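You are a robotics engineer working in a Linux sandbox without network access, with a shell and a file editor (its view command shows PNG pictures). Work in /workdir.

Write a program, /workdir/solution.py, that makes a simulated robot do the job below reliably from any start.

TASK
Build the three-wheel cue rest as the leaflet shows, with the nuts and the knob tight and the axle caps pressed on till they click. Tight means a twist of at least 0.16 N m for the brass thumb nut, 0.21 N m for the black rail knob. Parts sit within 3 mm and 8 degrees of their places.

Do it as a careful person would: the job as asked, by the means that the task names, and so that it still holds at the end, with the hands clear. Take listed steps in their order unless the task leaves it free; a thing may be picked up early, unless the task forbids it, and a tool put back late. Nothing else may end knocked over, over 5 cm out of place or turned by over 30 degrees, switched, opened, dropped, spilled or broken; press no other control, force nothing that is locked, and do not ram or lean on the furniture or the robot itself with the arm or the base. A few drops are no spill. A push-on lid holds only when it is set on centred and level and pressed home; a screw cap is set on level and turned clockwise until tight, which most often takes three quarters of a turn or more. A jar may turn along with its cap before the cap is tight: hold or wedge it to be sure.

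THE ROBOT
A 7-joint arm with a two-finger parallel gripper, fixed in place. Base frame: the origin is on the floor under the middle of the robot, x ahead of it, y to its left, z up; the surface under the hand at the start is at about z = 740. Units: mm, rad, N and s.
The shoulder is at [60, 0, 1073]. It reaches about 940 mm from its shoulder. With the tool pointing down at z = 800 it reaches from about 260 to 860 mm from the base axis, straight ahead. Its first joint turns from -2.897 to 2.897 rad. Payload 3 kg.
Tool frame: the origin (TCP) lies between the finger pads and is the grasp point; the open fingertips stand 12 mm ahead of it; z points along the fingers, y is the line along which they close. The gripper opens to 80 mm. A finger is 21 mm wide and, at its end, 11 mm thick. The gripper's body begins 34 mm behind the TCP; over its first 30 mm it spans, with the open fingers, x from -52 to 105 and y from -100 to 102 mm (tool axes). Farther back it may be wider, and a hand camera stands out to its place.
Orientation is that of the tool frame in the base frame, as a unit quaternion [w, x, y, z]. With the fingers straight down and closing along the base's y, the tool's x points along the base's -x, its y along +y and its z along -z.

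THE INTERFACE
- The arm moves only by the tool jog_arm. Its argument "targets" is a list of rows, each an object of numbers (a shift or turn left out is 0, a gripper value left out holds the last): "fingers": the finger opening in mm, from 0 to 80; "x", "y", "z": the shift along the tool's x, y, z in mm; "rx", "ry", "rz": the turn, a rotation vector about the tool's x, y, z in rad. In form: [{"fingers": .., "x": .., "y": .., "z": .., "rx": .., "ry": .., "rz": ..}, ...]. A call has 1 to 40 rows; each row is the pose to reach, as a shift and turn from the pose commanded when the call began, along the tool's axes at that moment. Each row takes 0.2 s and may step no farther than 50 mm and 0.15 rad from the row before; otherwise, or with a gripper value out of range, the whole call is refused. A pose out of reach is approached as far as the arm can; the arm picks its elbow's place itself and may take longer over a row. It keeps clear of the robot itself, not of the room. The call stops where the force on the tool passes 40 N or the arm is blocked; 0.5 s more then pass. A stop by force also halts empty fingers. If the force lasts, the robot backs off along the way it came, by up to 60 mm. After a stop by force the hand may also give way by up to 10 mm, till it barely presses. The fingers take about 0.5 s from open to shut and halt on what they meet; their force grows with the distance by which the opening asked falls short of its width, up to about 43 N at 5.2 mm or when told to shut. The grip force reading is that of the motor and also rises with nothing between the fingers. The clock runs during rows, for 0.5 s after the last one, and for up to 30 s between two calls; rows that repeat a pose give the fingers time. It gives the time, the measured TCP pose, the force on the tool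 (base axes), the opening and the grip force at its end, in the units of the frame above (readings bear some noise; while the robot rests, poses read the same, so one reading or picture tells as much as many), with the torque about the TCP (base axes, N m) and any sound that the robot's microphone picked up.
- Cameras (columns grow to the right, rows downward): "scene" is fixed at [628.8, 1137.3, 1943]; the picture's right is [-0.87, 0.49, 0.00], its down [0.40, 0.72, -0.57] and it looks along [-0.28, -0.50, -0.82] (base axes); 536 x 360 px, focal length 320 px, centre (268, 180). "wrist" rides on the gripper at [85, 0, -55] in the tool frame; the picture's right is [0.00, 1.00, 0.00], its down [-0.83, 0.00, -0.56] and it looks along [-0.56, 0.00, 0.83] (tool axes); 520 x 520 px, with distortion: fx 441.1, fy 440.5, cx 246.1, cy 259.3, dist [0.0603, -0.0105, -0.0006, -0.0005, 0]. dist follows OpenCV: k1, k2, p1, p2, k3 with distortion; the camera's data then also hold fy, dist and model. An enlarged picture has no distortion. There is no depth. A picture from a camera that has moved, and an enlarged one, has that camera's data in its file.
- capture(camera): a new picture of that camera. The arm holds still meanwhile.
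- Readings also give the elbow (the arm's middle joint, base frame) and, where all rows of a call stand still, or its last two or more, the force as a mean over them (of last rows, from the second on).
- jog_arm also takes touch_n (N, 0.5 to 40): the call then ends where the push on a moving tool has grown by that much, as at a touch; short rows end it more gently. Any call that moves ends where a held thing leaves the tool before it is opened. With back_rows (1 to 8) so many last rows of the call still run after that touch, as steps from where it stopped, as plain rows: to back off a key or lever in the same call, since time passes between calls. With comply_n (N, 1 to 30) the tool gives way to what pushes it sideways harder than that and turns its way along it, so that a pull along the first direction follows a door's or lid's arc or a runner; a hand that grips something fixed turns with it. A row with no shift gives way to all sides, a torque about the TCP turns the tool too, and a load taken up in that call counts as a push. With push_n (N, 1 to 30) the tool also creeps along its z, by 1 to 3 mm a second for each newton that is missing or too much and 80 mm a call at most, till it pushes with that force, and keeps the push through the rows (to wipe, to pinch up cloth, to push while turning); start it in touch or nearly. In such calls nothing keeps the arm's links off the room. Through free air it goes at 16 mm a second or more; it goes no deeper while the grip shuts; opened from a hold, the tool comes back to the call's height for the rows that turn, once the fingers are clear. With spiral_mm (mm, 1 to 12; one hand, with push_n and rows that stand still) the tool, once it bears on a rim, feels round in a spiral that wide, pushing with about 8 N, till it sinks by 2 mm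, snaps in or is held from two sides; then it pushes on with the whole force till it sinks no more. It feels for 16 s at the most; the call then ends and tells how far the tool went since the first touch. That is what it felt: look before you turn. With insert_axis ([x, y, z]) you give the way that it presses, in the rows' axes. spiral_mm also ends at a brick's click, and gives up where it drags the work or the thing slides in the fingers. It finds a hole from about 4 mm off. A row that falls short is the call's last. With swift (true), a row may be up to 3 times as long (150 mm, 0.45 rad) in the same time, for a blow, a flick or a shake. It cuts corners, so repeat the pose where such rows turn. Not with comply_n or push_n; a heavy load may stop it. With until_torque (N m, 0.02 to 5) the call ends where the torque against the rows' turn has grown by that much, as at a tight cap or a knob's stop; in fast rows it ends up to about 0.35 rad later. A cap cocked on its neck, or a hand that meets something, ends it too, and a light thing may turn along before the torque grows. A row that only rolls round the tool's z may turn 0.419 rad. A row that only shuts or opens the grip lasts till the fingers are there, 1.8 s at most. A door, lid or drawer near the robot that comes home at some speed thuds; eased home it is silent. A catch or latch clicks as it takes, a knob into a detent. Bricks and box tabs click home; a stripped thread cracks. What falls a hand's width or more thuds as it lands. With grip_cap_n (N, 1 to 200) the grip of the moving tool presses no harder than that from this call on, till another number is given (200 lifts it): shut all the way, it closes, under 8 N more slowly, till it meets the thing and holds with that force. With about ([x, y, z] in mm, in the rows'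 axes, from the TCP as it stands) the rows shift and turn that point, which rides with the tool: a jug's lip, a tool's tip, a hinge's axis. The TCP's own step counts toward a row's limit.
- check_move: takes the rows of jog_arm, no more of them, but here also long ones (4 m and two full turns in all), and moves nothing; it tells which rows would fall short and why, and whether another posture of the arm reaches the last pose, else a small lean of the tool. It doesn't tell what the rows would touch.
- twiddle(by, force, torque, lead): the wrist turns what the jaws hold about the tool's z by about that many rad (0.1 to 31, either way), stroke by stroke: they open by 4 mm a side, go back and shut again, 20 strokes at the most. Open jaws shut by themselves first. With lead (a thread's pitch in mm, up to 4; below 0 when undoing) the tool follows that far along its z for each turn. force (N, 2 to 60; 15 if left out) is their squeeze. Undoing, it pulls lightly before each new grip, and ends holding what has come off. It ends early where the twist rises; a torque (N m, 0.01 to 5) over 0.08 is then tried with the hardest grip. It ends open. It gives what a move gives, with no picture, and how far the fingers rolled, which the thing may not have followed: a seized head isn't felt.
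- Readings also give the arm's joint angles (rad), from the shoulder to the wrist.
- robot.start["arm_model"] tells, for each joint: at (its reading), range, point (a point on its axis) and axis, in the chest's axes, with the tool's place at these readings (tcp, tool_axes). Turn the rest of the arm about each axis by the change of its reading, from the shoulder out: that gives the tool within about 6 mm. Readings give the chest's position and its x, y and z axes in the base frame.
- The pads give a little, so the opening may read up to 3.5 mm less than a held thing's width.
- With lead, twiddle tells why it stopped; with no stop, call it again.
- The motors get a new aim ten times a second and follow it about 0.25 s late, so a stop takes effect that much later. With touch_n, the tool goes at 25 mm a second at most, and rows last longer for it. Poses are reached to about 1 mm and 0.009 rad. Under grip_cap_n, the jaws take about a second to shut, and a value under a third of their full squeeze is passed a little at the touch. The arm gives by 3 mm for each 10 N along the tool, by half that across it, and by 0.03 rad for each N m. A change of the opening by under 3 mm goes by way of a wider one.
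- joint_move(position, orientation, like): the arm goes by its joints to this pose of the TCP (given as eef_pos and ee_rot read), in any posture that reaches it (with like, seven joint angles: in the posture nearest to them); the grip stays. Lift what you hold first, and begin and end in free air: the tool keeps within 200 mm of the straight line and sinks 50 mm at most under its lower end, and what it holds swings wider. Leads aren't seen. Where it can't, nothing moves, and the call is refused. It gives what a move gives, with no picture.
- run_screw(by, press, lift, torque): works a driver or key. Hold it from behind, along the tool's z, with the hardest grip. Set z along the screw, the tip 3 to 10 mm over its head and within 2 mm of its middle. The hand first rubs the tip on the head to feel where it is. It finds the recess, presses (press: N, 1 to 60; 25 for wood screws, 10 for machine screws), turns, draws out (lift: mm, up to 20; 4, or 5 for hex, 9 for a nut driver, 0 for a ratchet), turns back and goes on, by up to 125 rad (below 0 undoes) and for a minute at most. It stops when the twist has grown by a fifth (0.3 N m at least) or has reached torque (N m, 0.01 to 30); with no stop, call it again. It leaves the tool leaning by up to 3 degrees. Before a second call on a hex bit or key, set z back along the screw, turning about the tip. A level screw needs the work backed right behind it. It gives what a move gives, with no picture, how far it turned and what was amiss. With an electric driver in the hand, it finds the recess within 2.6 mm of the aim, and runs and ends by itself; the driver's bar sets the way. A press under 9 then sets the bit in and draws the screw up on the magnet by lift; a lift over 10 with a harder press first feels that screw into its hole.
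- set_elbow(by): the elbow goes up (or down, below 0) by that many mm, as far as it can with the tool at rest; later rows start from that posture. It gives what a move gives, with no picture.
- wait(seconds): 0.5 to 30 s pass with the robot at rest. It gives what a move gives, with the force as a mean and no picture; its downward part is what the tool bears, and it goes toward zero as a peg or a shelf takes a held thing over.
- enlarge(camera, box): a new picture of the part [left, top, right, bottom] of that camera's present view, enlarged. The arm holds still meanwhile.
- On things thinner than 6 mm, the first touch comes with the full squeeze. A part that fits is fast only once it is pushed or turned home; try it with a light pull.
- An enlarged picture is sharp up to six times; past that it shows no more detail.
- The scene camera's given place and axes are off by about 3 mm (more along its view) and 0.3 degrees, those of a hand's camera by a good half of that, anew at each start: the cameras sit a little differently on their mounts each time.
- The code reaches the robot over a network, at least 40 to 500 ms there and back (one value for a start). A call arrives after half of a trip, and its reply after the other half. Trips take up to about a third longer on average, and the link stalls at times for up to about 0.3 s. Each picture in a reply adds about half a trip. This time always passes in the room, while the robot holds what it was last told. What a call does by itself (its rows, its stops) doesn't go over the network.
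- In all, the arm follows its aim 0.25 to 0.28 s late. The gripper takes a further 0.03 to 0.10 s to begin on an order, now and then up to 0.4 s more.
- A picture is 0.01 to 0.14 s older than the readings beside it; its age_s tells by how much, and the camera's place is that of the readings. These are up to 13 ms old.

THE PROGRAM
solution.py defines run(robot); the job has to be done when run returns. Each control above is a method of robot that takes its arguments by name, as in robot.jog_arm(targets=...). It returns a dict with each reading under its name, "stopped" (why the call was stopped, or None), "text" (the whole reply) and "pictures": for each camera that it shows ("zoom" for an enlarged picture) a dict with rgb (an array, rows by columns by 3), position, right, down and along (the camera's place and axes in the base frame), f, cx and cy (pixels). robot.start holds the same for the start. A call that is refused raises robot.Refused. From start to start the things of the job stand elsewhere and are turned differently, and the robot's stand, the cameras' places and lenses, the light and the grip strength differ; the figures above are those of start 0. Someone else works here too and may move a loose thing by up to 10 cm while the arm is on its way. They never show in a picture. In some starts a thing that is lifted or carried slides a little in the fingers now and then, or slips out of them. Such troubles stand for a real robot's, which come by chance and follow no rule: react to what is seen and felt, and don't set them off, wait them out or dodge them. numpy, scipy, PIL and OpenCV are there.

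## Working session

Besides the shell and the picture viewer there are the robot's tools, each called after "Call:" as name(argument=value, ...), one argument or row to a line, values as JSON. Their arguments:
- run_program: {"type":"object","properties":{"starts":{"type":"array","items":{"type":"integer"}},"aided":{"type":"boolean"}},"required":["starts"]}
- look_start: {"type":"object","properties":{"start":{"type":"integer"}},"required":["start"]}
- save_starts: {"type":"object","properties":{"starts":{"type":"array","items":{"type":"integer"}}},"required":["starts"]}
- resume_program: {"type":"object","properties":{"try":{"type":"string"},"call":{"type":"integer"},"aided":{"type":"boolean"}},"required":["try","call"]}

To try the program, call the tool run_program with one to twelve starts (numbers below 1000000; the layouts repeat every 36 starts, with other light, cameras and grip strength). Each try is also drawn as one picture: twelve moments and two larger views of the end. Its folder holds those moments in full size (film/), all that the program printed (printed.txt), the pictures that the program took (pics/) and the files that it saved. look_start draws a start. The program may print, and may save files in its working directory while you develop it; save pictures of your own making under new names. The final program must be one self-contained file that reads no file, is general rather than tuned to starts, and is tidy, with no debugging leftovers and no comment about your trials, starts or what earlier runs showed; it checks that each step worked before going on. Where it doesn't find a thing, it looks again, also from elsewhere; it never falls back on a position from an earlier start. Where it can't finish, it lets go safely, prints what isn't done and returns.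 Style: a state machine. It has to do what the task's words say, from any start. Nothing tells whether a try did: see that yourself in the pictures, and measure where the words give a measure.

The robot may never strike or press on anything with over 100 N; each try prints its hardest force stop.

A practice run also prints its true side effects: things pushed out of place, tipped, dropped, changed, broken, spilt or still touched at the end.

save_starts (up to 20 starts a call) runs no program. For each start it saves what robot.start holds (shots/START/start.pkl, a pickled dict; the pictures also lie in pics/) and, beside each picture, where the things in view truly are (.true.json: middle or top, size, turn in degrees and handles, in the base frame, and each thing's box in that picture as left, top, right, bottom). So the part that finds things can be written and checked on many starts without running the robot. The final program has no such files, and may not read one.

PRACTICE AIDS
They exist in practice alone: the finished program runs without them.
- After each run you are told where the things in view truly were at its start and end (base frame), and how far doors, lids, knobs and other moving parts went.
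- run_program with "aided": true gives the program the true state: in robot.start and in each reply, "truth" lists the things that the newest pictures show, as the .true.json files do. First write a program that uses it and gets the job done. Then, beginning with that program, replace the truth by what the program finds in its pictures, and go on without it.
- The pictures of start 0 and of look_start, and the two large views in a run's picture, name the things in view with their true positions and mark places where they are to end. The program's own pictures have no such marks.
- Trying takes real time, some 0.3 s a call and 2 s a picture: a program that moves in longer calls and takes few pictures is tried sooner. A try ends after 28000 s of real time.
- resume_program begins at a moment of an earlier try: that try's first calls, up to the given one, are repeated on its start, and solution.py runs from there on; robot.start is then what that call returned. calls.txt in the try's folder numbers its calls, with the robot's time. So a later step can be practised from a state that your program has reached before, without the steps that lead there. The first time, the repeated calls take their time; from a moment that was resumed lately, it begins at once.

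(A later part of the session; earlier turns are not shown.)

```bash
cd /workdir && cat src/50* src/55* src/65*
```

```text
# ---------------------------------------------------------------- the arm

SHOULDER = np.array([60.0, 0.0, 1073.0])
FINGERS_DOWN = np.diag([-1.0, 1.0, -1.0])
EASY_YAW = 0.78                 # the middle of the wrist's range, from the arm's own bearing
ROW_KEYS = ("x", "y", "z", "rx", "ry", "rz")


def tool_axes(yaw, pitch=0.0):
    """Fingers down, the camera looking along yaw; a pitch above 0 steepens its view."""
    return turn(UP * yaw) @ FINGERS_DOWN @ turn(Y * pitch)


def posture(T):
    """The tool's yaw from the arm's bearing, and its lean as a rotation vector."""
    lean = turn_between(-UP, T[:3, 2])
    yaw = bearing(-(lean.T @ T[:3, 0])) - bearing(T[:3, 3] - SHOULDER)
    return wrap(yaw, EASY_YAW - np.pi), turn_vector(lean)


def wrist_turn(T):
    return abs(posture(T)[0] - EASY_YAW)


def within_reach(T):
    """Whether the wrist, which sits behind the tool and beside its axis, can take its place."""
    wrist = T[:3, 3] - 207 * T[:3, 2] - SHOULDER
    along = wrist @ T[:3, 2]
    across = np.linalg.norm(wrist - along * T[:3, 2])
    return np.hypot(along, across - 88) < 704 and np.hypot(*wrist[:2]) > 230 and wrist_turn(T) < 3.0


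def between(A, B, step):
    """Poses from A to B, turning the way round that the wrist allows."""
    (yaw_a, lean_a), (yaw_b, lean_b) = posture(A), posture(B)
    yaw_a += bearing(A[:3, 3] - SHOULDER)
    yaw_b += bearing(B[:3, 3] - SHOULDER)
    count = int(max(distance(A, B) / step, (abs(yaw_b - yaw_a) + np.linalg.norm(lean_b - lean_a)) / 0.14)) + 1
    return [pose(turn(lean_a + (lean_b - lean_a) * s) @ tool_axes(yaw_a + (yaw_b - yaw_a) * s),
                 A[:3, 3] + (B[:3, 3] - A[:3, 3]) * s) for s in np.arange(1, count + 1) / count]


def through(start, goals, step):
    poses = [start]
    for goal in goals:
        if np.abs(poses[-1] - goal).max() > 1e-6:
            poses += between(poses[-1], goal, step)
    return poses[1:] or [start]


def row(origin, T):
    return dict(zip(ROW_KEYS, map(float, difference(origin, T))))


class Arm:
    """Moves the tool to poses in the base frame and keeps the latest readings."""

    def __init__(self, robot):
        self.robot, self.offset = robot, np.zeros(3)
        self.note(robot.start)
        self.aim = self.pose

    def note(self, reply):
        w, x, y, z = reply["ee_rot"]
        self.pose = pose(Rotation.from_quat([x, y, z, w]).as_matrix(), reply["eef_pos"] + self.offset)
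        self.force = np.array(reply["wrist_force"], float)
        self.opening, self.text = reply["grip_width"], reply["text"]
        self.stop = reply["stopped"] or ("out of reach" if "out of reach" in self.text else "")

    def send(self, rows, **options):
        """One call with rows of its own; false if it stopped early."""
        self.note(self.robot.jog_arm(targets=rows, **options))
        self.aim = self.pose
        return not self.stop

    def follow(self, poses, **options):
        """Goes through the poses; false if the arm stopped before the last."""
        while poses:
            rows = [row(self.aim, T) for T in poses[:40]]
            far = [np.linalg.norm([r["rx"], r["ry"], r["rz"]]) > 2.8 for r in rows]
            count = far.index(True) if any(far) else len(rows)
            goal, poses = poses[count - 1], poses[count:]
            if not self.send(rows[:count], **options):
                return False
            self.aim = goal
        if distance(self.aim, self.pose) > 5:
            self.wait(1.0)
        miss = difference(self.aim, self.pose)
        self.aim = nudged(self.aim, miss * (1.0 if np.linalg.norm(miss[:3]) > 2 else 0.3))
        return True

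    def move(self, *goals, step=45.0, rest=1, **options):
        poses = through(self.aim, goals, step)
        return self.follow(poses + poses[-1:] * rest, **options)

    def settle(self, goal, within):
        """Takes up what the tool still lacks of a goal that it has all but reached."""
        for _ in range(3):
            miss = difference(self.pose, goal)
            if np.linalg.norm(miss[:3]) < within and np.linalg.norm(miss[3:]) < 0.015:
                break
            if not self.move(nudged(self.aim, miss), rest=2, touch_n=6):
                return False
        return True

    def can_move(self, *goals):
        poses = through(self.aim, goals, 150.0)
        poses = poses[::-1][::len(poses) // 20 + 1][::-1]
        return "would fall short" not in self.robot.check_move(targets=[row(self.aim, T) for T in poses])

    def roll(self, angle, step=0.41, lead=0.0, **options):
        """Turns about the tool's own axis, advancing by `lead` a turn; false if it stopped early."""
        count = int(abs(angle) / step) + 1
        angles = np.linspace(0, angle, count + 1)[1:]
        return self.send([{"rz": float(a), "z": float(a * lead / (2 * np.pi))} for a in angles], **options)

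    def wait(self, seconds=0.5):
        self.note(self.robot.wait(seconds=seconds))

    def fingers(self, opening):
        self.note(self.robot.jog_arm(targets=[{"fingers": float(np.clip(opening, 0, 80))}]))


# ---------------------------------------------------------------- the hand camera

FINGER_TIP, FINGER_HALF, FINGER_THICK = 12.0, 10.5, 14.5


def behind_fingers(view, points):
    """Which of the points the fingers hide in the view."""
    eye = view.mount.true[:3, 3]
    way = apply(inverse(view.tool), points) - eye
    way[np.abs(way) < 1e-9] = 1e-9
    result = np.zeros(len(way), bool)
    for side in (-1, 1):
        a = (np.array([-FINGER_HALF - 0.5, side * (view.opening / 2 + 0.7), -60]) - eye) / way
        b = (np.array([FINGER_HALF + 0.5, side * (view.opening / 2 + 26), FINGER_TIP + 0.5]) - eye) / way
        result |= np.minimum(a, b).max(1) < np.minimum(np.maximum(a, b).min(1), 1)
    return result


def behind(things):
    """A test for the points that the fingers or these things, each a shape and its pose, hide in a view."""
    def hidden(view, points):
        result = behind_fingers(view, points)
        for shape, T in things:
            q = apply(inverse(T), points)
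            way = unit(apply(inverse(T), view.camera[:3, 3]) - q)
            nearest = -(q * way).sum(1)
            near = ~result & (np.linalg.norm(q + way * nearest[:, None], axis=1) < shape.radius)
            steps = np.maximum(nearest[near] + np.arange(-shape.radius, shape.radius, 1.5)[:, None], 0.6)
            result[near] = shape.inside(q[near] + way[near] * steps[..., None], 0.1).any(0)
        return result
    return hidden


class Eyes:
    """Aims the hand camera and takes its pictures."""

    def __init__(self, robot, arm):
        self.robot, self.arm = robot, arm
        picture = robot.start["pictures"]["wrist"]
        self.mount = Mount(inverse(arm.pose) @ camera_pose(picture))
        self.f, self.centre = picture["f"], np.array([picture["cx"], picture["cy"]])
        self.size = np.array(np.shape(picture["rgb"])[1::-1])
        self.pairs = []

    def station(self, target, away, yaw, pitch=0.0):
        """The tool pose that shows the target in the picture's middle, a little above the fingers."""
        R, camera = tool_axes(yaw, pitch), self.mount.true
        return pose(R, target - R @ (camera[:3, 3] + turn(Y * 0.07) @ camera[:3, 2] * away))

    def whole(self):
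        return self.enlarge([0, 0, *self.size])

    def quarters(self):
        return [self.enlarge([*(corner * self.size), *((corner + 0.56) * self.size)])
                for corner in grid((0, 0.44), (0, 0.44))]

    def close_up(self, target, radius):
        q = apply(inverse(self.arm.pose @ self.mount.true), target)
        half = np.clip(radius * self.f * np.linalg.norm(q) / q[2] ** 2, 35, self.size.min() / 2)
        middle = np.clip(self.centre + self.f * q[:2] / q[2], half, self.size - half)
        return self.enlarge([*(middle - half), *(middle + half)])

    def enlarge(self, box):
        reply = self.robot.enlarge(camera="wrist", box=[int(round(v)) for v in box])
        view = View(reply["pictures"]["zoom"], self.mount, self.arm.opening)
        self.pairs.append((shifted(self.arm.pose, -self.arm.offset), view.given))
        return view

    def refine_mount(self):
        """Averages the camera's given place over the pictures so far. What the tool's readings
        are off from the camera's in the room is added to them from now on."""
        A = np.vstack([np.c_[tool[:3, :3], np.eye(3)] for tool, _ in self.pairs] + [np.eye(3, 6, 3)])
        b = np.concatenate([camera[:3, 3] - tool[:3, 3] for tool, camera in self.pairs] + [np.zeros(3)])
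        place, self.arm.offset = np.split(np.linalg.lstsq(A, b, rcond=None)[0], 2)
        turns = Rotation.from_matrix([tool[:3, :3].T @ camera[:3, :3] for tool, camera in self.pairs])
        self.mount.given = pose(turns.mean().as_matrix(), place)


# ---------------------------------------------------------------- the bench and the room on it

def finger_points(inner, opening):
    """The space that the fingers sweep as they go from the opening to the inner width."""
    levels = []
    for z, more in ((FINGER_TIP, 0), (8, 0), (3, 0), (-3, 0), (-9, 1), (-18, 7), (-27, 12), (-34, 12)):
        outer = opening / 2 + FINGER_THICK + more
        ys = np.linspace(inner / 2, outer, 2 + int((outer - inner / 2) / 3))
        levels.append(grid(np.linspace(-FINGER_HALF, FINGER_HALF, 8), np.r_[-ys, ys], [z]))
    return np.vstack(levels)


def hand_points():
    """The palm, the box on its back, the camera on its stalk and the flange."""
    across = np.linspace(-103, 103, 27)
    camera = [(x, y, z) for x, z in ((50, -78), (64, -70), (76, -61), (88, -56), (99, -50), (105, -61), (112, -73))
              for y in np.linspace(-14, 14, 5)]
    return np.vstack([grid(np.linspace(-20, 20, 6), across, [-34]), grid((-26, 26), across[::2], (-60, -110)),
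                      grid(np.linspace(-54, -28, 5), np.linspace(-17, 17, 5), (-46, -87)), camera,
                      *[round_edge(50, UP * z, 20)[:, :3] for z in (-110, -170, -230, -290)]])


HAND = hand_points()
WRIST = np.vstack([round_edge(r, (88, 0, z), 25)[:, :3] for r, z in ((65, -145), (85, -207))])


def body_at(T):
    """The points of the hand and of the wrist, which sits on the robot's side of it."""
    sideways = unit(np.cross(T[:3, 2], (SHOULDER - T[:3, 3]) * [1, 1, 0]))
    wrist = pose(np.c_[np.cross(sideways, T[:3, 2]), sideways, T[:3, 2]], T[:3, 3])
    return np.vstack([apply(T, HAND), apply(wrist, WRIST)])


class Relief:
    """The heights of what stands on the table, on a grid of 1 mm along the board's axes."""
    CORNER, SIZE = np.array([-330.0, -700.0, 0.0]), np.array([900, 1400])

    def __init__(self, board, height):
        self.board, self.height, self.grown = board, height, {}
        self.to_grid = inverse(board @ pose(None, self.CORNER))

    def cells(self, points):
        ij = np.clip(apply(self.to_grid, points)[..., :2].round().astype(int), 0, self.SIZE - 1)
        return ij[..., 0], ij[..., 1]

    def plus(self, *things):
        height, points = self.height.copy(), np.vstack(things)
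        np.maximum.at(height, self.cells(points), points[:, 2].astype(np.float32))
        return Relief(self.board, height)

    def widened(self, margin):
        if margin not in self.grown:
            self.grown[margin] = cv2.dilate(self.height, ring(0, margin + 0.5, margin).astype(np.uint8))
        return self.grown[margin]

    def room(self, points, margin):
        """How far the lowest of the points is above what lies within the margin."""
        return float((points[:, 2] - self.widened(margin)[self.cells(points)]).min())


class Part:
    """A loose part: where it lies and what it has looked like. It has views once it is measured."""

    def __init__(self, kind, T, weight=1.0):
        self.pose, self.votes = T, Counter({kind: weight})
        self.views, self.failures = [], 0

    @property
    def kind(self):
        return self.votes.most_common(1)[0][0]

    def points(self):
        """Its surface or, before it is measured, a lid over all the room that it may take."""
        if self.views:
            return apply(self.pose, self.kind.shape.surface)
        look = LOOKS[self.kind]
        length, width = look.length / 2 + 3, look.width / 2 + 3
        lid = grid(np.arange(-length, length, 1.5), np.arange(-width, width, 1.5), [0])
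        if not self.kind.long:
            lid = lid[np.linalg.norm(lid, axis=1) < width]
        return apply(self.pose, lid) + UP * (36 if self.kind is ARM else look.width - 2)


class Bench:
    """What is known of the board, the frame, the leaflet and the parts."""
    TRAVEL = 808.0      # nothing but the leaflet stands higher
    LOW, HIGH = np.array([-200, -580]), np.array([310, 580])

    def __init__(self, frame, steps):
        self.frame, self.steps, self.loose = frame, steps, []
        self.lay_out(frame @ inverse(FRAME_ON_BOARD), None)

    def lay_out(self, board, leaflet):
        """Sets up what stays in place; without a leaflet, all the room that it may take is kept free."""
        self.board, half = board, LEAFLET_WIDTH / 2 + (8 if leaflet is not None else 110)
        if leaflet is None:
            leaflet = board @ pose(None, (165, 0, TABLE - BOARD))
        slope = grid(np.arange(-3, 220, 0.7), np.arange(-half, half, 0.7), [0])
        slope[:, 2] = np.minimum((slope[:, 0] + 3) * LEAFLET_HEIGHT / LEAFLET_DEPTH, LEAFLET_HEIGHT + 5)
        slope = apply(leaflet, slope)
        self.leaflet = np.vstack([slope[::53], slope[::53] * [1, 1, 0] + UP * TABLE])
        height = np.full(Relief.SIZE, TABLE, np.float32)
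        height[on_board_grid(-BOARD_SIZE / 2, BOARD_SIZE / 2 + 1)] = BOARD
        self.ground = Relief(board, height).plus(slope, apply(board, FITTINGS.surface))
        self.skyline = Relief(board, np.maximum(self.ground.height, self.TRAVEL))

    def seat(self, step):
        return self.frame @ (step.base.fitted @ step.seat if step.base else step.seat)

    def fitted(self, but=None):
        """The parts on the frame, each as its shape and pose."""
        return [(s.kind.shape, self.frame @ s.fitted) for s in self.steps if s.fitted is not None and s is not but]

    def relief(self, but=None):
        return self.ground.plus(*[apply(T, shape.surface) for shape, T in [(FRAME, self.frame)] + self.fitted()],
                                *[part.points() for part in self.loose if part is not but])

    def covers(self):
        plate, *rest = FRAME.bodies
        return ([self.leaflet] + [apply(self.frame, body.surface()[::3]) for body in FRAME.bodies[:6]]
                + [apply(T, shape.surface[::3]) for shape, T in self.fitted()])

    def notice(self, views, around=None):
        """Brings the loose parts up to date with the views: all over the table, or around one place."""
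        low, high, weight = self.LOW, self.HIGH, 1.0
        if around is not None:
            middle = apply(inverse(self.board), around)[:2].round()
            low, high, weight = middle - 140, middle + 140, 2.0
        chart = Chart(views, self.board, self.covers(), low, high)
        self.loose = [part for part in self.loose if not chart.is_bare(part.pose[:3, 3])]
        for kind, T, response in chart.spots():
            self.add_spot(kind, T, response * weight, chart.shows_all(kind, T))
```

```bash
cd /workdir && cat src/60* dev/build.py dev/common.py
```

```text
# ---------------------------------------------------------------- finding things by their colour

TABLE_TINT = np.array([-0.2, -0.31, -0.37])    # log colours, from those of the board
LABEL_TINT = np.array([0.18, 0.26, 0.36])
SPOT_HEIGHT = 752.0


def log_colours(view):
    return cv2.GaussianBlur(np.log(view.rgb.astype(np.float32) + 8), (0, 0), 0.8)


def in_the_open(view, covers=()):
    """The pixels that look down past the fingers and past these convex sets of points."""
    pixels = grid(np.arange(0, view.size[1], 4), np.arange(0, view.size[0], 4))[:, ::-1] + 1.5
    clear = ~behind_fingers(view, view.on_plane(pixels, TABLE)) & (view.rays(pixels)[:, 2] < -0.62)
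    clear = cv2.resize(clear.reshape(-(-view.size[1] // 4), -1).astype(np.uint8), tuple(view.size))
    for points in covers:
        points = points[apply(inverse(view.camera), points)[:, 2] > 20]
        if len(points):
            cv2.fillConvexPoly(clear, cv2.convexHull(view.project(points).astype(np.int32)), 0)
    return cv2.erode(clear, np.ones((7, 7), np.uint8)).astype(np.float32)


def offsets(size):
    return np.mgrid[-size:size + 1, -size:size + 1]


def ring(inner, outer, size):
    radius = np.hypot(*offsets(size))
    return (radius >= inner) & (radius <= outer)


def oblong(length, width, yaw, size):
    along, across = np.tensordot(turn(UP * -yaw)[:2, :2], offsets(size), 1)
    return (np.abs(along) <= length / 2) & (np.abs(across) <= width / 2)


def mean_over(image, mask):
    return cv2.filter2D(image, -1, mask.astype(np.float32) / mask.sum(), borderType=cv2.BORDER_CONSTANT)


def peak(image):
    return np.unravel_index(image.argmax(), image.shape)


def grey_ring(view):
    """The middle of what looks like the frame's plate, a grey ring on wood, or None."""
    origin = pose(None, view.on_plane(view.centre, PLATE) - [450, 450, 0])
    colours, known = (view.to_grid(image, origin, (900, 900)) for image in (log_colours(view), in_the_open(view)))
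    warmth = np.clip(colours[..., 0] - colours[..., 2], -0.1, 0.6)
    warmth = (warmth - warmth[known > 0.99].mean()) * (known > 0.99)
    hole, plate, rim = (mean_over(warmth, ring(*radii, 120)) for radii in ((0, 20), (32, 94), (106, 118)))
    response = np.minimum(hole, rim) - plate
    return apply(origin, [*peak(response), 0]) if response.max() > 0.12 else None


def frame_near(view, middle):
    """The frame's pose from a view that shows all of it, or None."""
    plate, T = Shape(FRAME.bodies[0]), pose(None, middle)
    roughly_level = anchor(T, np.eye(3), [FREE, FREE, 3, 0.005, 0.005, FREE])
    T = fit(plate, T, [view], narrowing(8, 0.5), prior=roughly_level)
    turned = [T @ pose(turn(UP * yaw)) for yaw in np.arange(0, 2 * np.pi, 0.04)]
    T = max(turned, key=lambda T: agreement(FRAME, T, [view], reach=1.2)[0])
    T = fit(FRAME, T, [view], narrowing(2, 0.3), prior=roughly_level)
    if agreement(plate, T, [view], reach=0.5)[0] > 0.3:
        return pose(turn(UP * bearing(T[:3, 0])), [*T[:2, 3], PLATE])
    return None


def on_board_grid(low, high):
    """The cells of the bench's grid between two corners, given on the board."""
    low, high = (np.round(corner - Relief.CORNER[:2]).astype(int) for corner in (low, high))
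    return np.s_[low[0]:high[0], low[1]:high[1]]


def tints(view, board, covers):
    """How blue, orange, brass, grey and black each pixel is, and which pixels show the table."""
    origin = board @ pose(None, Relief.CORNER)
    ground = np.zeros((*Relief.SIZE, 3), np.float32)
    ground[on_board_grid([TABLE_FRONT + 2, -600], [330, 600]) + (0,)] = 1
    ground[on_board_grid(-BOARD_SIZE / 2, BOARD_SIZE / 2) + (1,)] = 1
    ground[on_board_grid(*LABEL) + (2,)] = 1
    known = view.from_grid(ground[..., 0], shifted(origin, UP * (TABLE - BOARD))) * in_the_open(view, covers)
    _, on_board, on_label = np.moveaxis(view.from_grid(ground, origin), 2, 0)
    colours = log_colours(view) - on_label[..., None] * LABEL_TINT
    if (known * on_board).mean() > 0.06:
        colours -= np.median(colours[known * on_board > 0.5], axis=0)
    elif known.any():
        colours -= np.median((colours - (1 - on_board[..., None]) * TABLE_TINT)[known > 0], axis=0)
    red, yellow, light = colours[..., 0] - colours[..., 1], colours[..., 1] - colours[..., 2], colours.mean(2)
    blue, orange = ramp(-red - yellow, 0.7, 0.95), ramp(red, 0.2, 0.33) * ramp(light, -1.3, -0.9)
    brass = ramp(yellow - 2.3 * red, 0.045, 0.11) * ramp(yellow, -0.1, -0.04)
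    cool = 0.04 * ramp(-light, 0.5, 0.9) - yellow
    grey = ramp(1.5 * cool - red, 0.1, 0.24) * ramp(cool, 0.04, 0.11) * (1 - blue)
    return np.dstack([blue, orange, brass, grey, grey * ramp(-light, 0.3, 0.6)]).astype(np.float32), known


# What each kind looks like from above: its tint, its length and width, and the least response.
Look = namedtuple("Look", "tint length width least")
BLUE, ORANGE, BRASS, GREY, BLACK = range(5)
LOOKS = {ARM: Look(BLUE, 80, 20, 0.35), WHEEL: Look(ORANGE, 26, 26, 0.18), BAR: Look(GREY, 100, 22, 0.52),
         KNOB: Look(GREY, 34, 34, 0.52), NUT: Look(BRASS, 26, 26, 0.22), SPACER: Look(GREY, 15, 15, 0.35),
         WASHER: Look(GREY, 20, 20, 0.35), CAP: Look(BLACK, 15, 15, 0.35)}


class Chart:
    """The tints of a stretch of the table, seen from above on a grid of 1 mm."""

    def __init__(self, views, board, covers, low, high):
        self.origin = board @ pose(None, [*low, SPOT_HEIGHT - BOARD])
        size = np.subtract(high, low).astype(int)
        total, weight = np.zeros((*size, 5), np.float32), np.zeros(size, np.float32)
        for view in views:
            layers, known = tints(view, board, covers)
            total += view.to_grid(layers * known[..., None], self.origin, size)
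            weight += view.to_grid(known, self.origin, size)
        self.known = weight > 0.5
        self.layers = total * (self.known / np.maximum(weight, 0.5))[..., None]

    def patch(self, kind, yaw, more):
        look = LOOKS[kind]
        size = look.length // 2 + 14
        if kind.long:
            return oblong(look.length + 2 * more, look.width + 2 * more, yaw, size)
        return ring(0, look.width / 2 + more, size)

    def response(self, layer, kind, yaw):
        inner, surround = self.patch(kind, yaw, -1), self.patch(kind, yaw, 10) & ~self.patch(kind, yaw, 5)
        kernel = (inner / inner.sum() - surround / surround.sum()).astype(np.float32)
        return cv2.filter2D(layer, -1, kernel, borderType=cv2.BORDER_CONSTANT)

    def around(self, cell, mask):
        """The cells that the mask covers when it is centred on this one."""
        i, j = np.nonzero(mask) + (np.array(cell) - len(mask) // 2)[:, None]
        within = (i >= 0) & (j >= 0) & (i < self.known.shape[0]) & (j < self.known.shape[1])
        return i[within], j[within]

    def small_kind(self, cell):
        """Tells the small grey parts apart by their shade and size."""
        grey, black = self.layers[self.around(cell, ring(0, 13, 13))].sum(0)[[GREY, BLACK]]
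        self.stats.append((grey, black))
        return CAP if black > 0.5 * grey else WASHER if grey > 245 else SPACER

    def spots(self):
        """What seems to lie here, as (kind, pose, response, whether all of it is in view)."""
        self.stats = []
        found, layers = [], self.layers.copy()
        for kind in (ARM, WHEEL, BAR, KNOB, NUT, SPACER):
            look, yaws = LOOKS[kind], np.arange(0, np.pi, np.pi / 18) if kind.long else [0.0]
            while layers[..., look.tint].sum() > 0.1 * look.length * look.width:
                response, yaw = max(((self.response(layers[..., look.tint], kind, yaw), yaw) for yaw in yaws),
                                    key=lambda r: r[0].max())
                if response.max() < look.least:
                    break
                cell = peak(response)
                found.append((self.small_kind(cell) if kind is SPACER else kind,
                              self.origin @ pose(turn(UP * yaw), [*cell, 0]), float(response.max()),
                              self.shows(cell, self.patch(kind, yaw, 2))))
                layers[self.around(cell, self.patch(kind, yaw, 11 if kind is ARM else 6))] = 0
        return found

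    def shows(self, cell, mask):
        return self.known[self.around(cell, mask)].sum() > 0.93 * mask.sum()

    def is_bare(self, place):
        """Whether the chart shows the table all round this place, with nothing on it."""
        cell, near = np.round(apply(inverse(self.origin), place)[:2]).astype(int), ring(0, 11, 11)
        return self.shows(cell, near) and self.layers[self.around(cell, near)][:, :BLACK].sum() < 35

    def leaflet(self):
        """The pose of the leaflet, from the grey strip along its foot, or None."""
        layer = np.where(self.known, self.layers[..., GREY] - 0.5, 0).astype(np.float32)
        best = []
        for yaw in np.arange(-0.2, 0.2, 0.01):
            along, across = np.tensordot(turn(UP * -yaw)[:2, :2], offsets(240)[:, 170:-170], 1)
            inner = (np.abs(along - 7) < 7) & (np.abs(across) < LEAFLET_WIDTH / 2)
            surround = (np.abs(along) < 14) & (np.abs(across) < LEAFLET_WIDTH / 2 + 25) & ~inner
            response = cv2.filter2D(layer, -1, (inner - surround * 1.0).astype(np.float32) / inner.sum(),
                                    borderType=cv2.BORDER_CONSTANT)
            best.append((response.max(), yaw, peak(response)))
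        response, yaw, cell = max(best)
        return self.origin @ pose(turn(UP * yaw), [*cell, TABLE - SPOT_HEIGHT]) if response > 0.5 else None


import sys,glob
s=''.join(open(f).read() for f in sorted(glob.glob('/workdir/src/*.py')))
open('/workdir/dev/lib.py','w').write(s)
for t in sys.argv[1:]: s+='\n'+open(t).read()
open('/workdir/solution.py','w').write(s.rstrip()+'\n')
import sys,pickle,json,glob,time
sys.path.insert(0,'/workdir/dev')
from lib import *
np.set_printoptions(precision=3,suppress=True,linewidth=170)
def draw(view,shape,T,hidden=None,im=None,reach=.15):
    if im is None: im=np.clip(view.rgb[...,::-1]*1.4,0,255).astype(np.uint8).copy()
    o=Outline(view,shape,T,hidden); off,tr,sp=o.match(reach)
    for (u,v),t in zip(o.pixels,tr): cv2.circle(im,(int(u*16+.5),int(v*16+.5)),20,(0,255,0) if t>.3 else (0,0,255),-1,cv2.LINE_AA,4)
    return im
def sheet(ims,cols,path,size=None):
    if size: ims=[cv2.resize(i,(size,size),interpolation=cv2.INTER_AREA) for i in ims]
    ims=list(ims)
    while len(ims)%cols: ims.append(ims[0]*0)
    cv2.imwrite(path,np.vstack([np.hstack(ims[i:i+cols]) for i in range(0,len(ims),cols)]))
def load_view(png,mount):
    p=json.load(open(png.replace('.png','.json'))); p['rgb']=cv2.imread(png)[...,::-1]; return View(p,mount)
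def default_mount():
    R=np.array([[0,1,0],[-.8273,0,-.5618],[-.5618,0,.8273]]).T
    return Mount(pose(Rotation.from_matrix(R).as_matrix(),[85.1,0,-55.5]))
DATA={int(p.split('start')[1].split('/')[0]):p for p in sorted(glob.glob('/workdir/runs/01[2-9]_start*/data.pkl'))}
def load(s):
    pics,given,clock=pickle.load(open(DATA[s],'rb')); m=Mount(given); out=[]; truth={}
    for lab,p,tr,tcp in pics:
        out.append((lab,p,tcp))
        for t in tr: truth[(t['name'],tuple(t['centre']))]=t
    return out,m,list(truth.values())
def mk(p,m):
    p=dict(p); p['rgb']=cv2.imdecode(p['rgb'],1); return View(p,m)
def bgr(v,g=1.3): return np.clip(v.rgb[...,::-1]*g,0,255).astype(np.uint8).copy()
def loaded(s):
    P,m,tr=load(s); m.error,m.scale,F,B=pickle.load(open('/workdir/tmp/cal.pkl','rb'))[s]
    return P,m,tr,F,B
def mk(p,m,op=80):
    p=dict(p); p['rgb']=cv2.imdecode(p['rgb'],1); return View(p,m,op)
KINDS=dict(arm=ARM,bar=BAR,washer=WASHER,spacer=SPACER,wheel=WHEEL,cap=CAP,nut=NUT,knob=KNOB)
def KIND(n):
    for k,v in KINDS.items():
        if n.endswith(k): return v
```

```bash
cd /workdir && cat dev/e_data.py && cat dev/e_phys.py && cat dev/e_screw3.py && ls runs tmp shots
```

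```text
import pickle,time
LOG=open('log.txt','w')
np.set_printoptions(precision=2,suppress=True,linewidth=170)
t0=time.time()
def log(*a): print(round(time.time()-t0),*a,file=LOG,flush=True)
class Spy:
    def __init__(s,r): s.r=r; s.start=r.start; s.Refused=r.Refused; s.truth={}; s.pics=[]; s.label=None
    def jog_arm(s,**k):
        o=s.r.jog_arm(**k)
        std=('clock','eef_pos','ee_rot','joint','elbow','chest','wrist_force','moment','grip','mean')
        x=[l for l in o['text'].split('\n') if l and not l.startswith(std)]
        if x: log('   ',s.label,x)
        return o
    def check_move(s,**k): return s.r.check_move(**k)
    def enlarge(s,**k):
        o=s.r.enlarge(**k); p=dict(o['pictures']['zoom']); p['rgb']=cv2.imencode('.png',np.asarray(p['rgb']))[1]
        for t in o['truth']: s.truth[(t['name'],tuple(t['centre']))]=t
        s.pics.append((s.label,p,o['truth'],s.arm.pose)); return o
def run(robot):
    r=Spy(robot); a=Arm(r); e=Eyes(r,a); r.arm=a
    b0=bearing(a.pose[:3,3]-SHOULDER)
    def things(k): return [t for t in r.truth.values() if k in t['name']]
    for db in (0,.5,-.5,1.,-1.):
        tg=SHOULDER+heading(b0+db)*590; tg[2]=750
        T=e.station(tg,500,b0+db,.12); r.label=('seek',db); a.move(T,T); m=grey_ring(e.whole())
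        if m is None: continue
        T=e.station(m,340,bearing(m-SHOULDER),.2); r.label=('frame',0); a.move(T,T,T); F=frame_near(e.close_up(m,160),m)
        log(db,m,F)
        if F is not None: break
    B=F@pose(None,[22,0,-12])
    rel=Relief(B)
    def leaf(x,y,yaw):
        g=grid(np.arange(0,200.),np.arange(-212,212.)); 
        rel.add(apply(pose(turn(UP*yaw),[x,y,740]),np.c_[g[:,0]-96.5,g[:,1],np.minimum(g[:,0]*265/134,265)])); rel.grown={}
    fp=finger_points(70,80)
    def go(tg,d,yo,p0,st=0.):
        b=bearing(tg-SHOULDER)
        opts=sorted(((abs(yo*(1-s))+2*abs(dp),yo*s,p0+dp) for s in (1,.7,.4,0) for dp in (0,-.15,-.3,-.45,.15,.3)))
        for c,y,p in opts:
            T=e.station(tg,d,b+y,p,st)
            if not within_reach(T) or rel.room(T,BODY,9)<15 or rel.room(T,fp,9)<15: continue
            for up in (0,60,140):
                way=[T] if not up else [shifted(a.aim,UP*up),shifted(T,UP*up),T]
                ps=[a.aim]
                for g in way: ps+=between(ps[-1],g,45)
                if all(rel.room(q,BODY,9)>8 and rel.room(q,fp,9)>8 and within_reach(q) for q in ps[1:]):
                    if not a.can_move(*way): log('cannot',r.label,y,p,up); continue
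                    if c: log('alt',r.label,y,p)
                    ok=a.move(*way,T,T)
                    if not ok: log('move failed',r.label,a.pose[:3,3],T[:3,3])
                    return True
        log('no station',r.label); return False
    for y in (-300,0,300):
        r.label=('survey',y)
        if go(apply(B,[15,y,0]),470,0,.25):
            e.whole()
            for box in ([0,0,290,290],[230,0,520,290],[0,230,290,520],[230,230,520,520]): e.enlarge(box)
    L=things('leaflet')
    if L: leaf(*L[0]['centre'][:2],np.radians(L[0]['yaw']+90))
    else:
        log('no leaflet truth'); p=apply(F,[292,0,0]); leaf(p[0],p[1],bearing(F[:3,0]))
    for yo,p in ((-1.3,.1),(1.2,.0),(2.9,.1)):
        r.label=('frame',yo)
        if go(apply(F,[10,0,0]),290,yo,p): e.close_up(apply(F,[10,0,0]),130)
    parts=[t for t in r.truth.values() if 'cue rest' not in t['name']]
    log(len(parts),'parts')
    parts.sort(key=lambda t:apply(inverse(B),t['centre'])[1])
    seen={}; side=1
    for t in parts:
        seen[t['name']]=seen.get(t['name'],0)+1
        c=np.array(t['centre']); q=apply(inverse(B),c)
        edge=min(abs(abs(q[0])-140) if abs(q[1])<375 else 99,abs(abs(q[1])-350) if abs(q[0])<165 else 99)
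        if seen[t['name']]>1 and t.get('tilt',0)<4 and edge>18: continue
        side=-side
        for yo in (-.8*side,.8*side):
            r.label=('part',t['name'],tuple(c),yo)
            if go(c,180,yo,0,.09):
                e.whole(); e.close_up(c,62 if max(t['size'])>60 else 30)
    pickle.dump((r.pics,e.mount.given,a.reply['clock']),open('data.pkl','wb'))
    log('done',a.reply['clock'])
import pickle
LOG=open('log.txt','w')
np.set_printoptions(precision=2,suppress=True,linewidth=170)
def log(*a): print(*a,file=LOG,flush=True)
def extra(o):
    std=('clock','eef_pos','ee_rot','joint angles','elbow','joints allow','chest')
    return ' | '.join(l for l in o['text'].split('\n') if not l.startswith(std))
N=[0]
def save(name,view,shape=None,T=None,hidden=None):
    im=np.clip(view.rgb[...,::-1]*1.4,0,255).astype(np.uint8).copy()
    if shape is not None:
        o=Outline(view,shape,T,hidden); off,tr,sp=o.match(.15)
        for (u,v),t in zip(o.pixels,tr): cv2.circle(im,(int(u*16+.5),int(v*16+.5)),20,(0,255,0) if t>.3 else (0,0,255),-1,cv2.LINE_AA,4)
    N[0]+=1; cv2.imwrite(f'd{N[0]:03d}_{name}.jpg',im)
def run(robot):
    a=Arm(robot); e=Eyes(robot,a)
    def go(T,rest=3):
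        hi=max(a.aim[2,3],T[2,3],850)
        a.move(shifted(a.aim,UP*(hi-a.aim[2,3])),shifted(T,UP*(hi-T[2,3])),*[T]*rest)
    F=pose(None,[511,189.5,761]); vs=[]
    for y,p,d in ((0,.5,330),(1.5,0,330),(3,0,330),(-1.4,-.2,330)):
        go(e.station([525,190,765],d,y,p)); vs.append(e.close_up([525,190,765],135))
    F=calibrate(e.mount,FRAME,F,vs,[2,1.5,1,1,.7,.5,.5,.3,.3])
    for y,p,d,s in ((0,.4,130,.2),(0,-.2,130,-.2),(1.5,0,120,-.3),(-1.5,0,150,.3),(3,0,120,-.3)):
        t=apply(F,[-80,0,15]); go(e.station(t,d,y,p,s)); vs.append(e.close_up(t,22))
    e.refine_mount()
    F=calibrate(e.mount,FRAME,F,vs,[.7,.5,.5,.3,.3,.2,.15,.1,.1])
    log(F[:3,3],turn_vector(F[:3,:3])*1000,e.mount.given[:3,3],e.mount.error[:3,3],e.mount.scale)
    store={}
    def locate(k,p,yaw=0):
        S=SHAPES[k]; T=pose(turn(UP*np.radians(yaw)),p); vs=[]; az=bearing(np.array(p)-SHOULDER)
        for y,st in ((az,.35),(az+1.3,-.1)):
            go(e.station(p,190,y,0,st)); vs.append(e.close_up(p,S.radius+5))
        T=fit(S,T,vs,[1,1,.7,.5,.5,.3,.3,.2,.1]); log(k,'at',T[:3,3],T[:3,2],agreement(S,T,vs)); save(k,vs[1],S,T)
        return pose(turn_between(T[:3,2],UP)@T[:3,:3],T[:3,3])
    def settle(T,tol=.35):
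        for i in range(6):
            v=e.close_up(apply(a.pose,[0,0,10]),25); err=T[:3,3]-v.tool[:3,3]
            log('   settle',err,'tcp',T[:3,3]-a.pose[:3,3])
            if np.linalg.norm(err[:2])<tol: break
            a.follow([shifted(a.aim,err)]*3)
        return v
    def pick(k,T,G,w,cap=200):
        a.fingers(w+12); go(shifted(G,UP*25)); a.move(G,G,G,touch_n=5); v=settle(G,.6)
        a.fingers(0,grip_cap_n=cap); log(k,'grip',extra(a.reply))
        H=inverse(v.tool)@T; H[1,3]=0
        a.move(shifted(a.aim,UP*40),shifted(a.aim,UP*40)); log('  lifted',extra(a.reply))
        return H
    def inhand(k,H):
        S=SHAPES[k]; v=e.close_up(apply(a.pose@H,[0,0,0]),S.radius+6); hid=behind_fingers(max(a.opening,0)+1)
        T=fit(S,v.tool@H,[v],[1,.7,.5,.5,.3,.3,.2,.15,.1,.1],hid); H2=inverse(v.tool)@T
        log('  inhand',H[:3,3],'->',H2[:3,3],H2[:3,2]*57.3,agreement(S,T,[v],hid)); save(k+'_hand',v,S,T,hid)
        store.setdefault(k,[]).append((v.rgb,v.given,v.focal,v.centre,H,a.opening))
        return H2
    def put(k,H,seat,rise,yaw,extra_depth=1.5,touch=4):
        # seat: part pose when seated; tool stays vertical
        R=tool_axes(yaw); 
        def tool(H,dz): return pose(R,seat[:3,3]+UP*dz-R@H[:3,3])
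        go(tool(H,rise+12)); H=inhand(k,H)
        a.move(tool(H,rise+1.5),tool(H,rise+1.5),tool(H,rise+1.5)); v=settle(tool(H,rise+1.5)); save(k+'_hover',v)
        g=shifted(a.aim,-UP*(rise+1.5+extra_depth)); a.move(g,step=2,touch_n=touch)
        log('  down: above seat',(a.pose@H)[:3,3]-seat[:3,3],extra(a.reply)); save(k+'_down',e.close_up(apply(a.pose,[0,0,12]),30))
        return H
    def release(w):
        a.fingers(w+7); a.move(shifted(a.aim,UP*40))
    def rnd(k,p,w,tipz,yaw=None,cap=200):
        T=locate(k,p); y=bearing(T[:3,3]-SHOULDER) if yaw is None else yaw
        return pick(k,T,pose(tool_axes(y),T[:3,3]+UP*(tipz+12)),w,cap)
    def twid(pitch,torque):
        for i in range(6):
            t=a.reply['clock']; o=a.note(robot.twiddle(by=31,force=15,torque=torque,lead=pitch)); a.aim=a.pose
            log('  twiddle',round(o['clock']-t),a.pose[:3,3],posture(a.pose)[0],extra(o)); save('twid',e.close_up(apply(a.pose,[0,0,12]),30))
            if o['stopped'] or 'twist' in o['text']: break
    T=locate('arm',[471,429.3,754],88)
    H=pick('arm',T,pose(tool_axes(bearing(-T[:3,0])),apply(T,[-12,0,-3+12])),20)
    seat=F@pose(turn(UP*np.pi),[-58.2,0,5]); put('arm',H,seat,23,bearing(-seat[:3,0])); release(20)
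    A=locate('arm',seat[:3,3],180); log('arm vs seat',A[:3,3]-seat[:3,3])
    H=rnd('washer',[505,349.5,758],20,-2.5); put('washer',H,F@pose(None,[-80,0,11]),13,0,-3); release(20)
    H=rnd('nut',[619,-91.5,756.8],26,-2); put('nut',H,F@pose(None,[-80,0,19.5]),11,0); twid(1.0,.2); release(26)
    locate('nut',apply(F,[-80,0,19.5]))
    A=locate('arm',seat[:3,3],180); log('arm vs seat',A[:3,3]-seat[:3,3]); ax=apply(A,[AXLE_X,0,5])
    H=rnd('spacer',[492,-83.5,753.3],15,-2); put('spacer',H,pose(None,ax+UP*4),25,0); release(15)
    H=rnd('wheel',[566.5,-197.2,745.5],26,-3); put('wheel',H,pose(None,ax+UP*13),17,0); release(26)
    H=rnd('cap',[688.5,-83.5,746],15,-1.5,yaw=-.2); put('cap',H,pose(None,ax+UP*23.5),7,0)
    for f in (6,10,15,20,28):
        a.send([{'z':0}]*8,push_n=f); log('  push',f,(a.pose@H)[:3,3]-ax,extra(a.reply))
        if 'click' in a.reply['text']: break
    release(15); locate('cap',ax+UP*23.5)
    T=locate('bar',[648.6,354.2,754],-47)
    H=pick('bar',T,pose(tool_axes(bearing(T[:3,0])),apply(T,[0,0,-3+12])),22)
    put('bar',H,F@pose(None,RAIL+UP*5),23,np.pi/2); release(22)
    H=rnd('knob',[667.4,-4.8,759],34,-2); put('knob',H,F@pose(None,RAIL+UP*19.5),13,0); twid(1.25,.26); release(34)
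    locate('knob',apply(F,RAIL+UP*19.5))
    pickle.dump((store,e.mount.given,e.mount.error,e.mount.scale),open('hand.pkl','wb'))
    go(e.station([525,190,765],330,0,.1)); save('end',e.close_up([525,190,765],135))
import time
LOG=open('log.txt','w')
np.set_printoptions(precision=2,suppress=True,linewidth=170)
t0=time.time()
def log(*a): print(round(time.time()-t0),*a,file=LOG,flush=True)
def odd(o): return [l[:40] for l in o['text'].split('\n') if 'heard' in l or 'stopped' in l]
def run(robot):
    a=Arm(robot)
    def truth():
        o=robot.enlarge(camera='wrist',box=[0,0,520,520])
        t=o['truth']
        if isinstance(t,dict): t=t.get('things',t)
        return [x for x in t if 'nut' in str(x) or 'arm' in str(x)]
    log(truth())
    def short(): return [(x.get('name','')[:8],x.get('turn',x.get('yaw',x.get('turn_deg')))) for x in truth()]
    for tq,step in ((.1,.05),(.14,.05),(.18,.05),(.22,.05),(.26,.05),(.26,.15),(.3,.15),(.34,.15),(.34,.4),(.4,.4)):
        a.send([{'fingers':33}])
        y=posture(a.pose)[0]
        if y<.2:
            n=5; a.send([{'rz':-.4*(k+1)} for k in range(n)])
        a.send([{'fingers':0}]); y0=posture(a.pose)[0]
        n=int(1.3/step)
        o=a.send([{'rz':step*(k+1)} for k in range(n)],until_torque=tq)
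        log(tq,step,'from',round(y0,3),'turned',round(y0-posture(a.pose)[0],3),o['moment'][2],o['grip_width'],odd(o),short())
runs:
002_start1
003_start18
004_start18
005_start18
006_start0
006_start18
006_start5
006_start7
007_start18
008_start18
009_start18
010_start18
011_start18
012_start0
012_start14
012_start5
012_start8
013_start1
013_start10
013_start11
013_start12
013_start2
013_start3
013_start4
013_start5
013_start6
013_start7
013_start8
013_start9
014_start0
015_start0

shots:
0
1
10
11
12
13
14
15
16
17
18
19
2
3
4
5
6
7
8
9

tmp:
a.jpg
a.png
b.jpg
b.png
base0.py
c.png
cal.pkl
g1.py
g2.py
g3.py
g4.py
ims.pkl
lay0.pkl
lay1.pkl
lay10.pkl
lay11.pkl
lay12.pkl
lay2.pkl
lay3.pkl
lay4.pkl
lay5.pkl
lay6.pkl
lay7.pkl
lay8.pkl
lay9.pkl
leaf.png
m1.png
m2.png
mont.py
mount18.pkl
mount18b.pkl
pts.pkl
scenes.jpg
src_v0
t1.py
tri.py
wrists.jpg
```

View /workdir/start0/pics/000_scene.png

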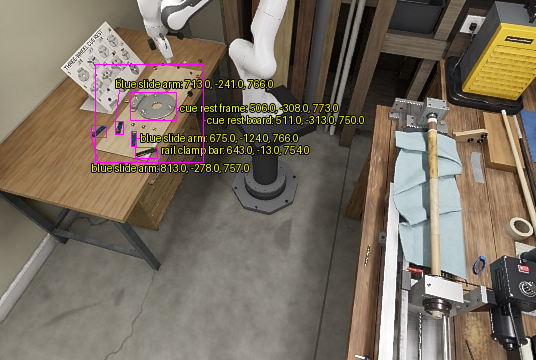

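```bash
cd /workdir && cat dev/t_search.py dev/t_cal.py dev/t_spot2.py; cat shots/0/*.true.json 2>/dev/null | head -c 3000; ls shots/0 shots/0/pics; ls runs/015*
```

```text
import sys
sys.path.insert(0,'/workdir/dev')
from common import *
from multiprocessing import Pool
cv2.setNumThreads(1)
KIND=lambda n:[k for k in ('arm','bar','washer','spacer','wheel','cap','nut','knob') if n.endswith(k)][0]
def one(s):
    rng=np.random.default_rng(s); out=[]
    P,m,tr,F,B=loaded(s); groups={}
    for i,(l,p,t) in enumerate(P):
        if l[0]=='part' and P[i-1][0]==l: groups.setdefault(l[1:3],[]).append(p)
    for (name,c),ps in groups.items():
        if len(ps)<2: continue
        k=KIND(name); S=SHAPES[k]; vs=[mk(p,m) for p in ps]
        t=[t for t in tr if t['name']==name and tuple(t['centre'])==c][0]
        seed=np.array(c)+rng.uniform(-3,3,3); seed[2]=752
        r=np.arange(-9,9.1,1.); places=grid(r,r,np.arange(-10,13.))+seed
        t0=time.time(); hid=behind_fingers(80)
        T=search(S,vs,orientations(k,np.radians(t['yaw']+rng.uniform(-6,6))),places,hid,grain=1. if k in LONG else .7)
        pts=apply(T,S.surface); mid=(pts.min(0)+pts.max(0))/2
        tl=np.degrees(slant(T[:3,2])); tt=t.get('tilt',0)
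        if k in REVERSIBLE: tl=min(tl,180-tl); tt=min(tt,180-tt)
        err=np.linalg.norm((mid-c)[:2 if k!='arm' or tt<3 else 0]); zerr=pts[:,2].min()-t['foot_top_z'][0]
        bad=abs(tl-tt)>4 or err>2.5 or abs(zerr)>1.5
        out.append((s,k,c,round(tl,1),tt,round(err,1),round(zerr,1),agreement(S,T,vs,hid).round(2),round(time.time()-t0,1),bad,[cv2.resize(draw(v,S,T,hid),(260,260),interpolation=cv2.INTER_AREA) for v in vs]))
    return out
if __name__=='__main__':
    R=[x for o in Pool(2).map(one,[int(a) for a in sys.argv[1:]] or sorted(DATA)) for x in o]
    for k in SHAPES:
        r=[x for x in R if x[1]==k]; a=np.array([x[7].mean() for x in r if not x[9]])
        print(k,len(r),'bad',sum(x[9] for x in r),'agree min/med',a.min().round(2),np.median(a).round(2),'zerr',np.median([x[6] for x in r]),'t',np.mean([x[8] for x in r]).round(1))
    bad=[x for x in R if x[9]]
    for x in bad: print(*x[:2],np.array(x[2]),*x[3:9])
    if bad: sheet([i for x in bad[:15] for i in x[10]],6,'/workdir/tmp/a.jpg')
    sheet([x[10][0] for x in R if x[4]>10 and not x[9]][:30],6,'/workdir/tmp/b.jpg')
import sys
sys.path.insert(0,'/workdir/dev')
from common import *
plate=Shape(FRAME.bodies[0])
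SLAB=Shape(Block((280,700,9),(0,0,-4.5),gap=6,slack=.3,feet=False))
res={}
for s in sorted(DATA):
    P,m,tr=load(s)
    fv=[mk(p,m) for l,p,t in P if l[0]=='frame']
    sv=[mk(p,m) for l,p,t in P if l[0]=='survey']
    seek=[mk(p,m) for l,p,t in P if l[0]=='seek']
    mid=grey_ring(seek[-1 if s else 0])
    n0=sum(l==('frame',0) for l,p,t in P)
    if n0:
        F=frame_near(fv[n0-1],mid); a0=[agreement(plate,F,fv[:n0],reach=.5)]
    else:
        F=frame_near(fv[0],mid); a0=0
    t=time.time()
    F=pose(turn(UP*bearing(F[:3,0])),[*F[:2,3],761]); F=calibrate(m,FRAME,F,fv,np.repeat(narrowing(4,.2),2),level(F))
    B=F@pose(None,[22,0,-12]); B=pose(turn(UP*bearing(B[:3,0])),[*B[:2,3],749])
    B=fit(SLAB,B,sv,narrowing(3,.3),prior=level(B))
    D=inverse(B)@F
    print(s,'F',F[:3,3],'ag',agreement(FRAME,F,fv,reach=.25),'err',m.error[:3,3],(turn_vector(m.error[:3,:3])*1000).round(1),round(m.scale,4),'FinB',D[:2,3],round(np.degrees(bearing(D[:3,0])),2),agreement(SLAB,B,sv,reach=.4).max(),round(time.time()-t,1))
    res[s]=(m.error,m.scale,F,B)
pickle.dump(res,open('/workdir/tmp/cal.pkl','wb'))
import sys
sys.path.insert(0,'/workdir/dev')
from common import *
from t_spot import show
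from multiprocessing import Pool
cv2.setNumThreads(1)
def one(s):
    P,m,tr,F,B=loaded(s); B,Lf,sv=pickle.load(open(f'/workdir/tmp/lay{s}.pkl','rb'))
    b=Bench(F,leaflet_steps()); b.lay_out(B,Lf); cov=b.covers(); out=[]; ims=[]; st=[]
    parts=[(KIND(t['name']).name,np.array(t['centre'])) for t in tr if KIND(t['name'])]
    parts+=[(k,T[:3,3]) for k,T in sv if min(np.hypot(*(T[:2,3]-c[:2])) for _,c in parts)>15]
    for l,p,t in P:
        if l[0]!='part' or p['f']>500: continue
        mid=apply(inverse(B),l[2])[:2].round(); t0=time.time()
        ch=Chart([mk(p,m)],B,cov,mid-140,mid+140); sp=ch.spots(); dt=time.time()-t0; bad=[]; hit=False
        for i,(k,T,r,whole) in enumerate(sp):
            d=[np.hypot(*(T[:2,3]-c[:2])) for _,c in parts]; j=int(np.argmin(d))
            tgt=np.allclose(parts[j][1],l[2]); 
            if d[j]<14 and tgt: hit=True
            if d[j]<14 and whole and len(sp)-i<=len(ch.stats): st.append((parts[j][0],tgt,*ch.stats[i-len(sp)]))
            if whole and (d[j]>14 or parts[j][0]!=k.name or (tgt and d[j]>9)): bad.append(f"{'TGT ' if tgt else ''}{parts[j][0]}>{k.name} d{d[j]:.0f} r{r:.2f}")
        if not hit: bad.append('MISSED '+l[1])
        for n,c in parts:
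            if ch.is_bare(c): bad.append('BARE '+n)
        out.append((s,bad,dt))
        if bad and not all('washer>spacer' in x or 'spacer>washer' in x for x in bad): ims.append(np.hstack([show(ch,sp),cv2.resize(bgr(mk(p,m)),(280,280),interpolation=cv2.INTER_AREA)])); cv2.putText(ims[-1],str(s)+' '+bad[0],(2,12),0,.4,(255,255,0))
    return out,ims,st
if __name__=='__main__':
    R=Pool(2).map(one,[int(a) for a in sys.argv[1:]] or sorted(DATA))
    o=[x for r in R for x in r[0]]; print(len(o),'views; time',np.mean([x[2] for x in o]))
    from collections import Counter
    print(Counter(b.split(' d')[0] for x in o for b in x[1]))
    for k in ('washer','spacer','axle cap'):
        a=np.array([x[2:] for r in R for x in r[2] if x[0]==k]); print(k,len(a),'area',np.percentile(a[:,0],[0,5,50,95,100]).round(),'black',np.percentile(a[:,1]/a[:,0],[0,5,50,95,100]).round(2))
    ims=[i for r in R for i in r[1]]; print(len(ims))
    if ims: sheet(ims[::max(1,len(ims)//15)][:15],3,'/workdir/tmp/a.jpg')
shots/0:
pics
start.pkl

shots/0/pics:
000_scene.json
000_scene.png
000_scene.true.json
000_wrist.json
000_wrist.png
000_wrist.true.json
calls.txt
film
film.png
pics
printed.txt
solution.py
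```

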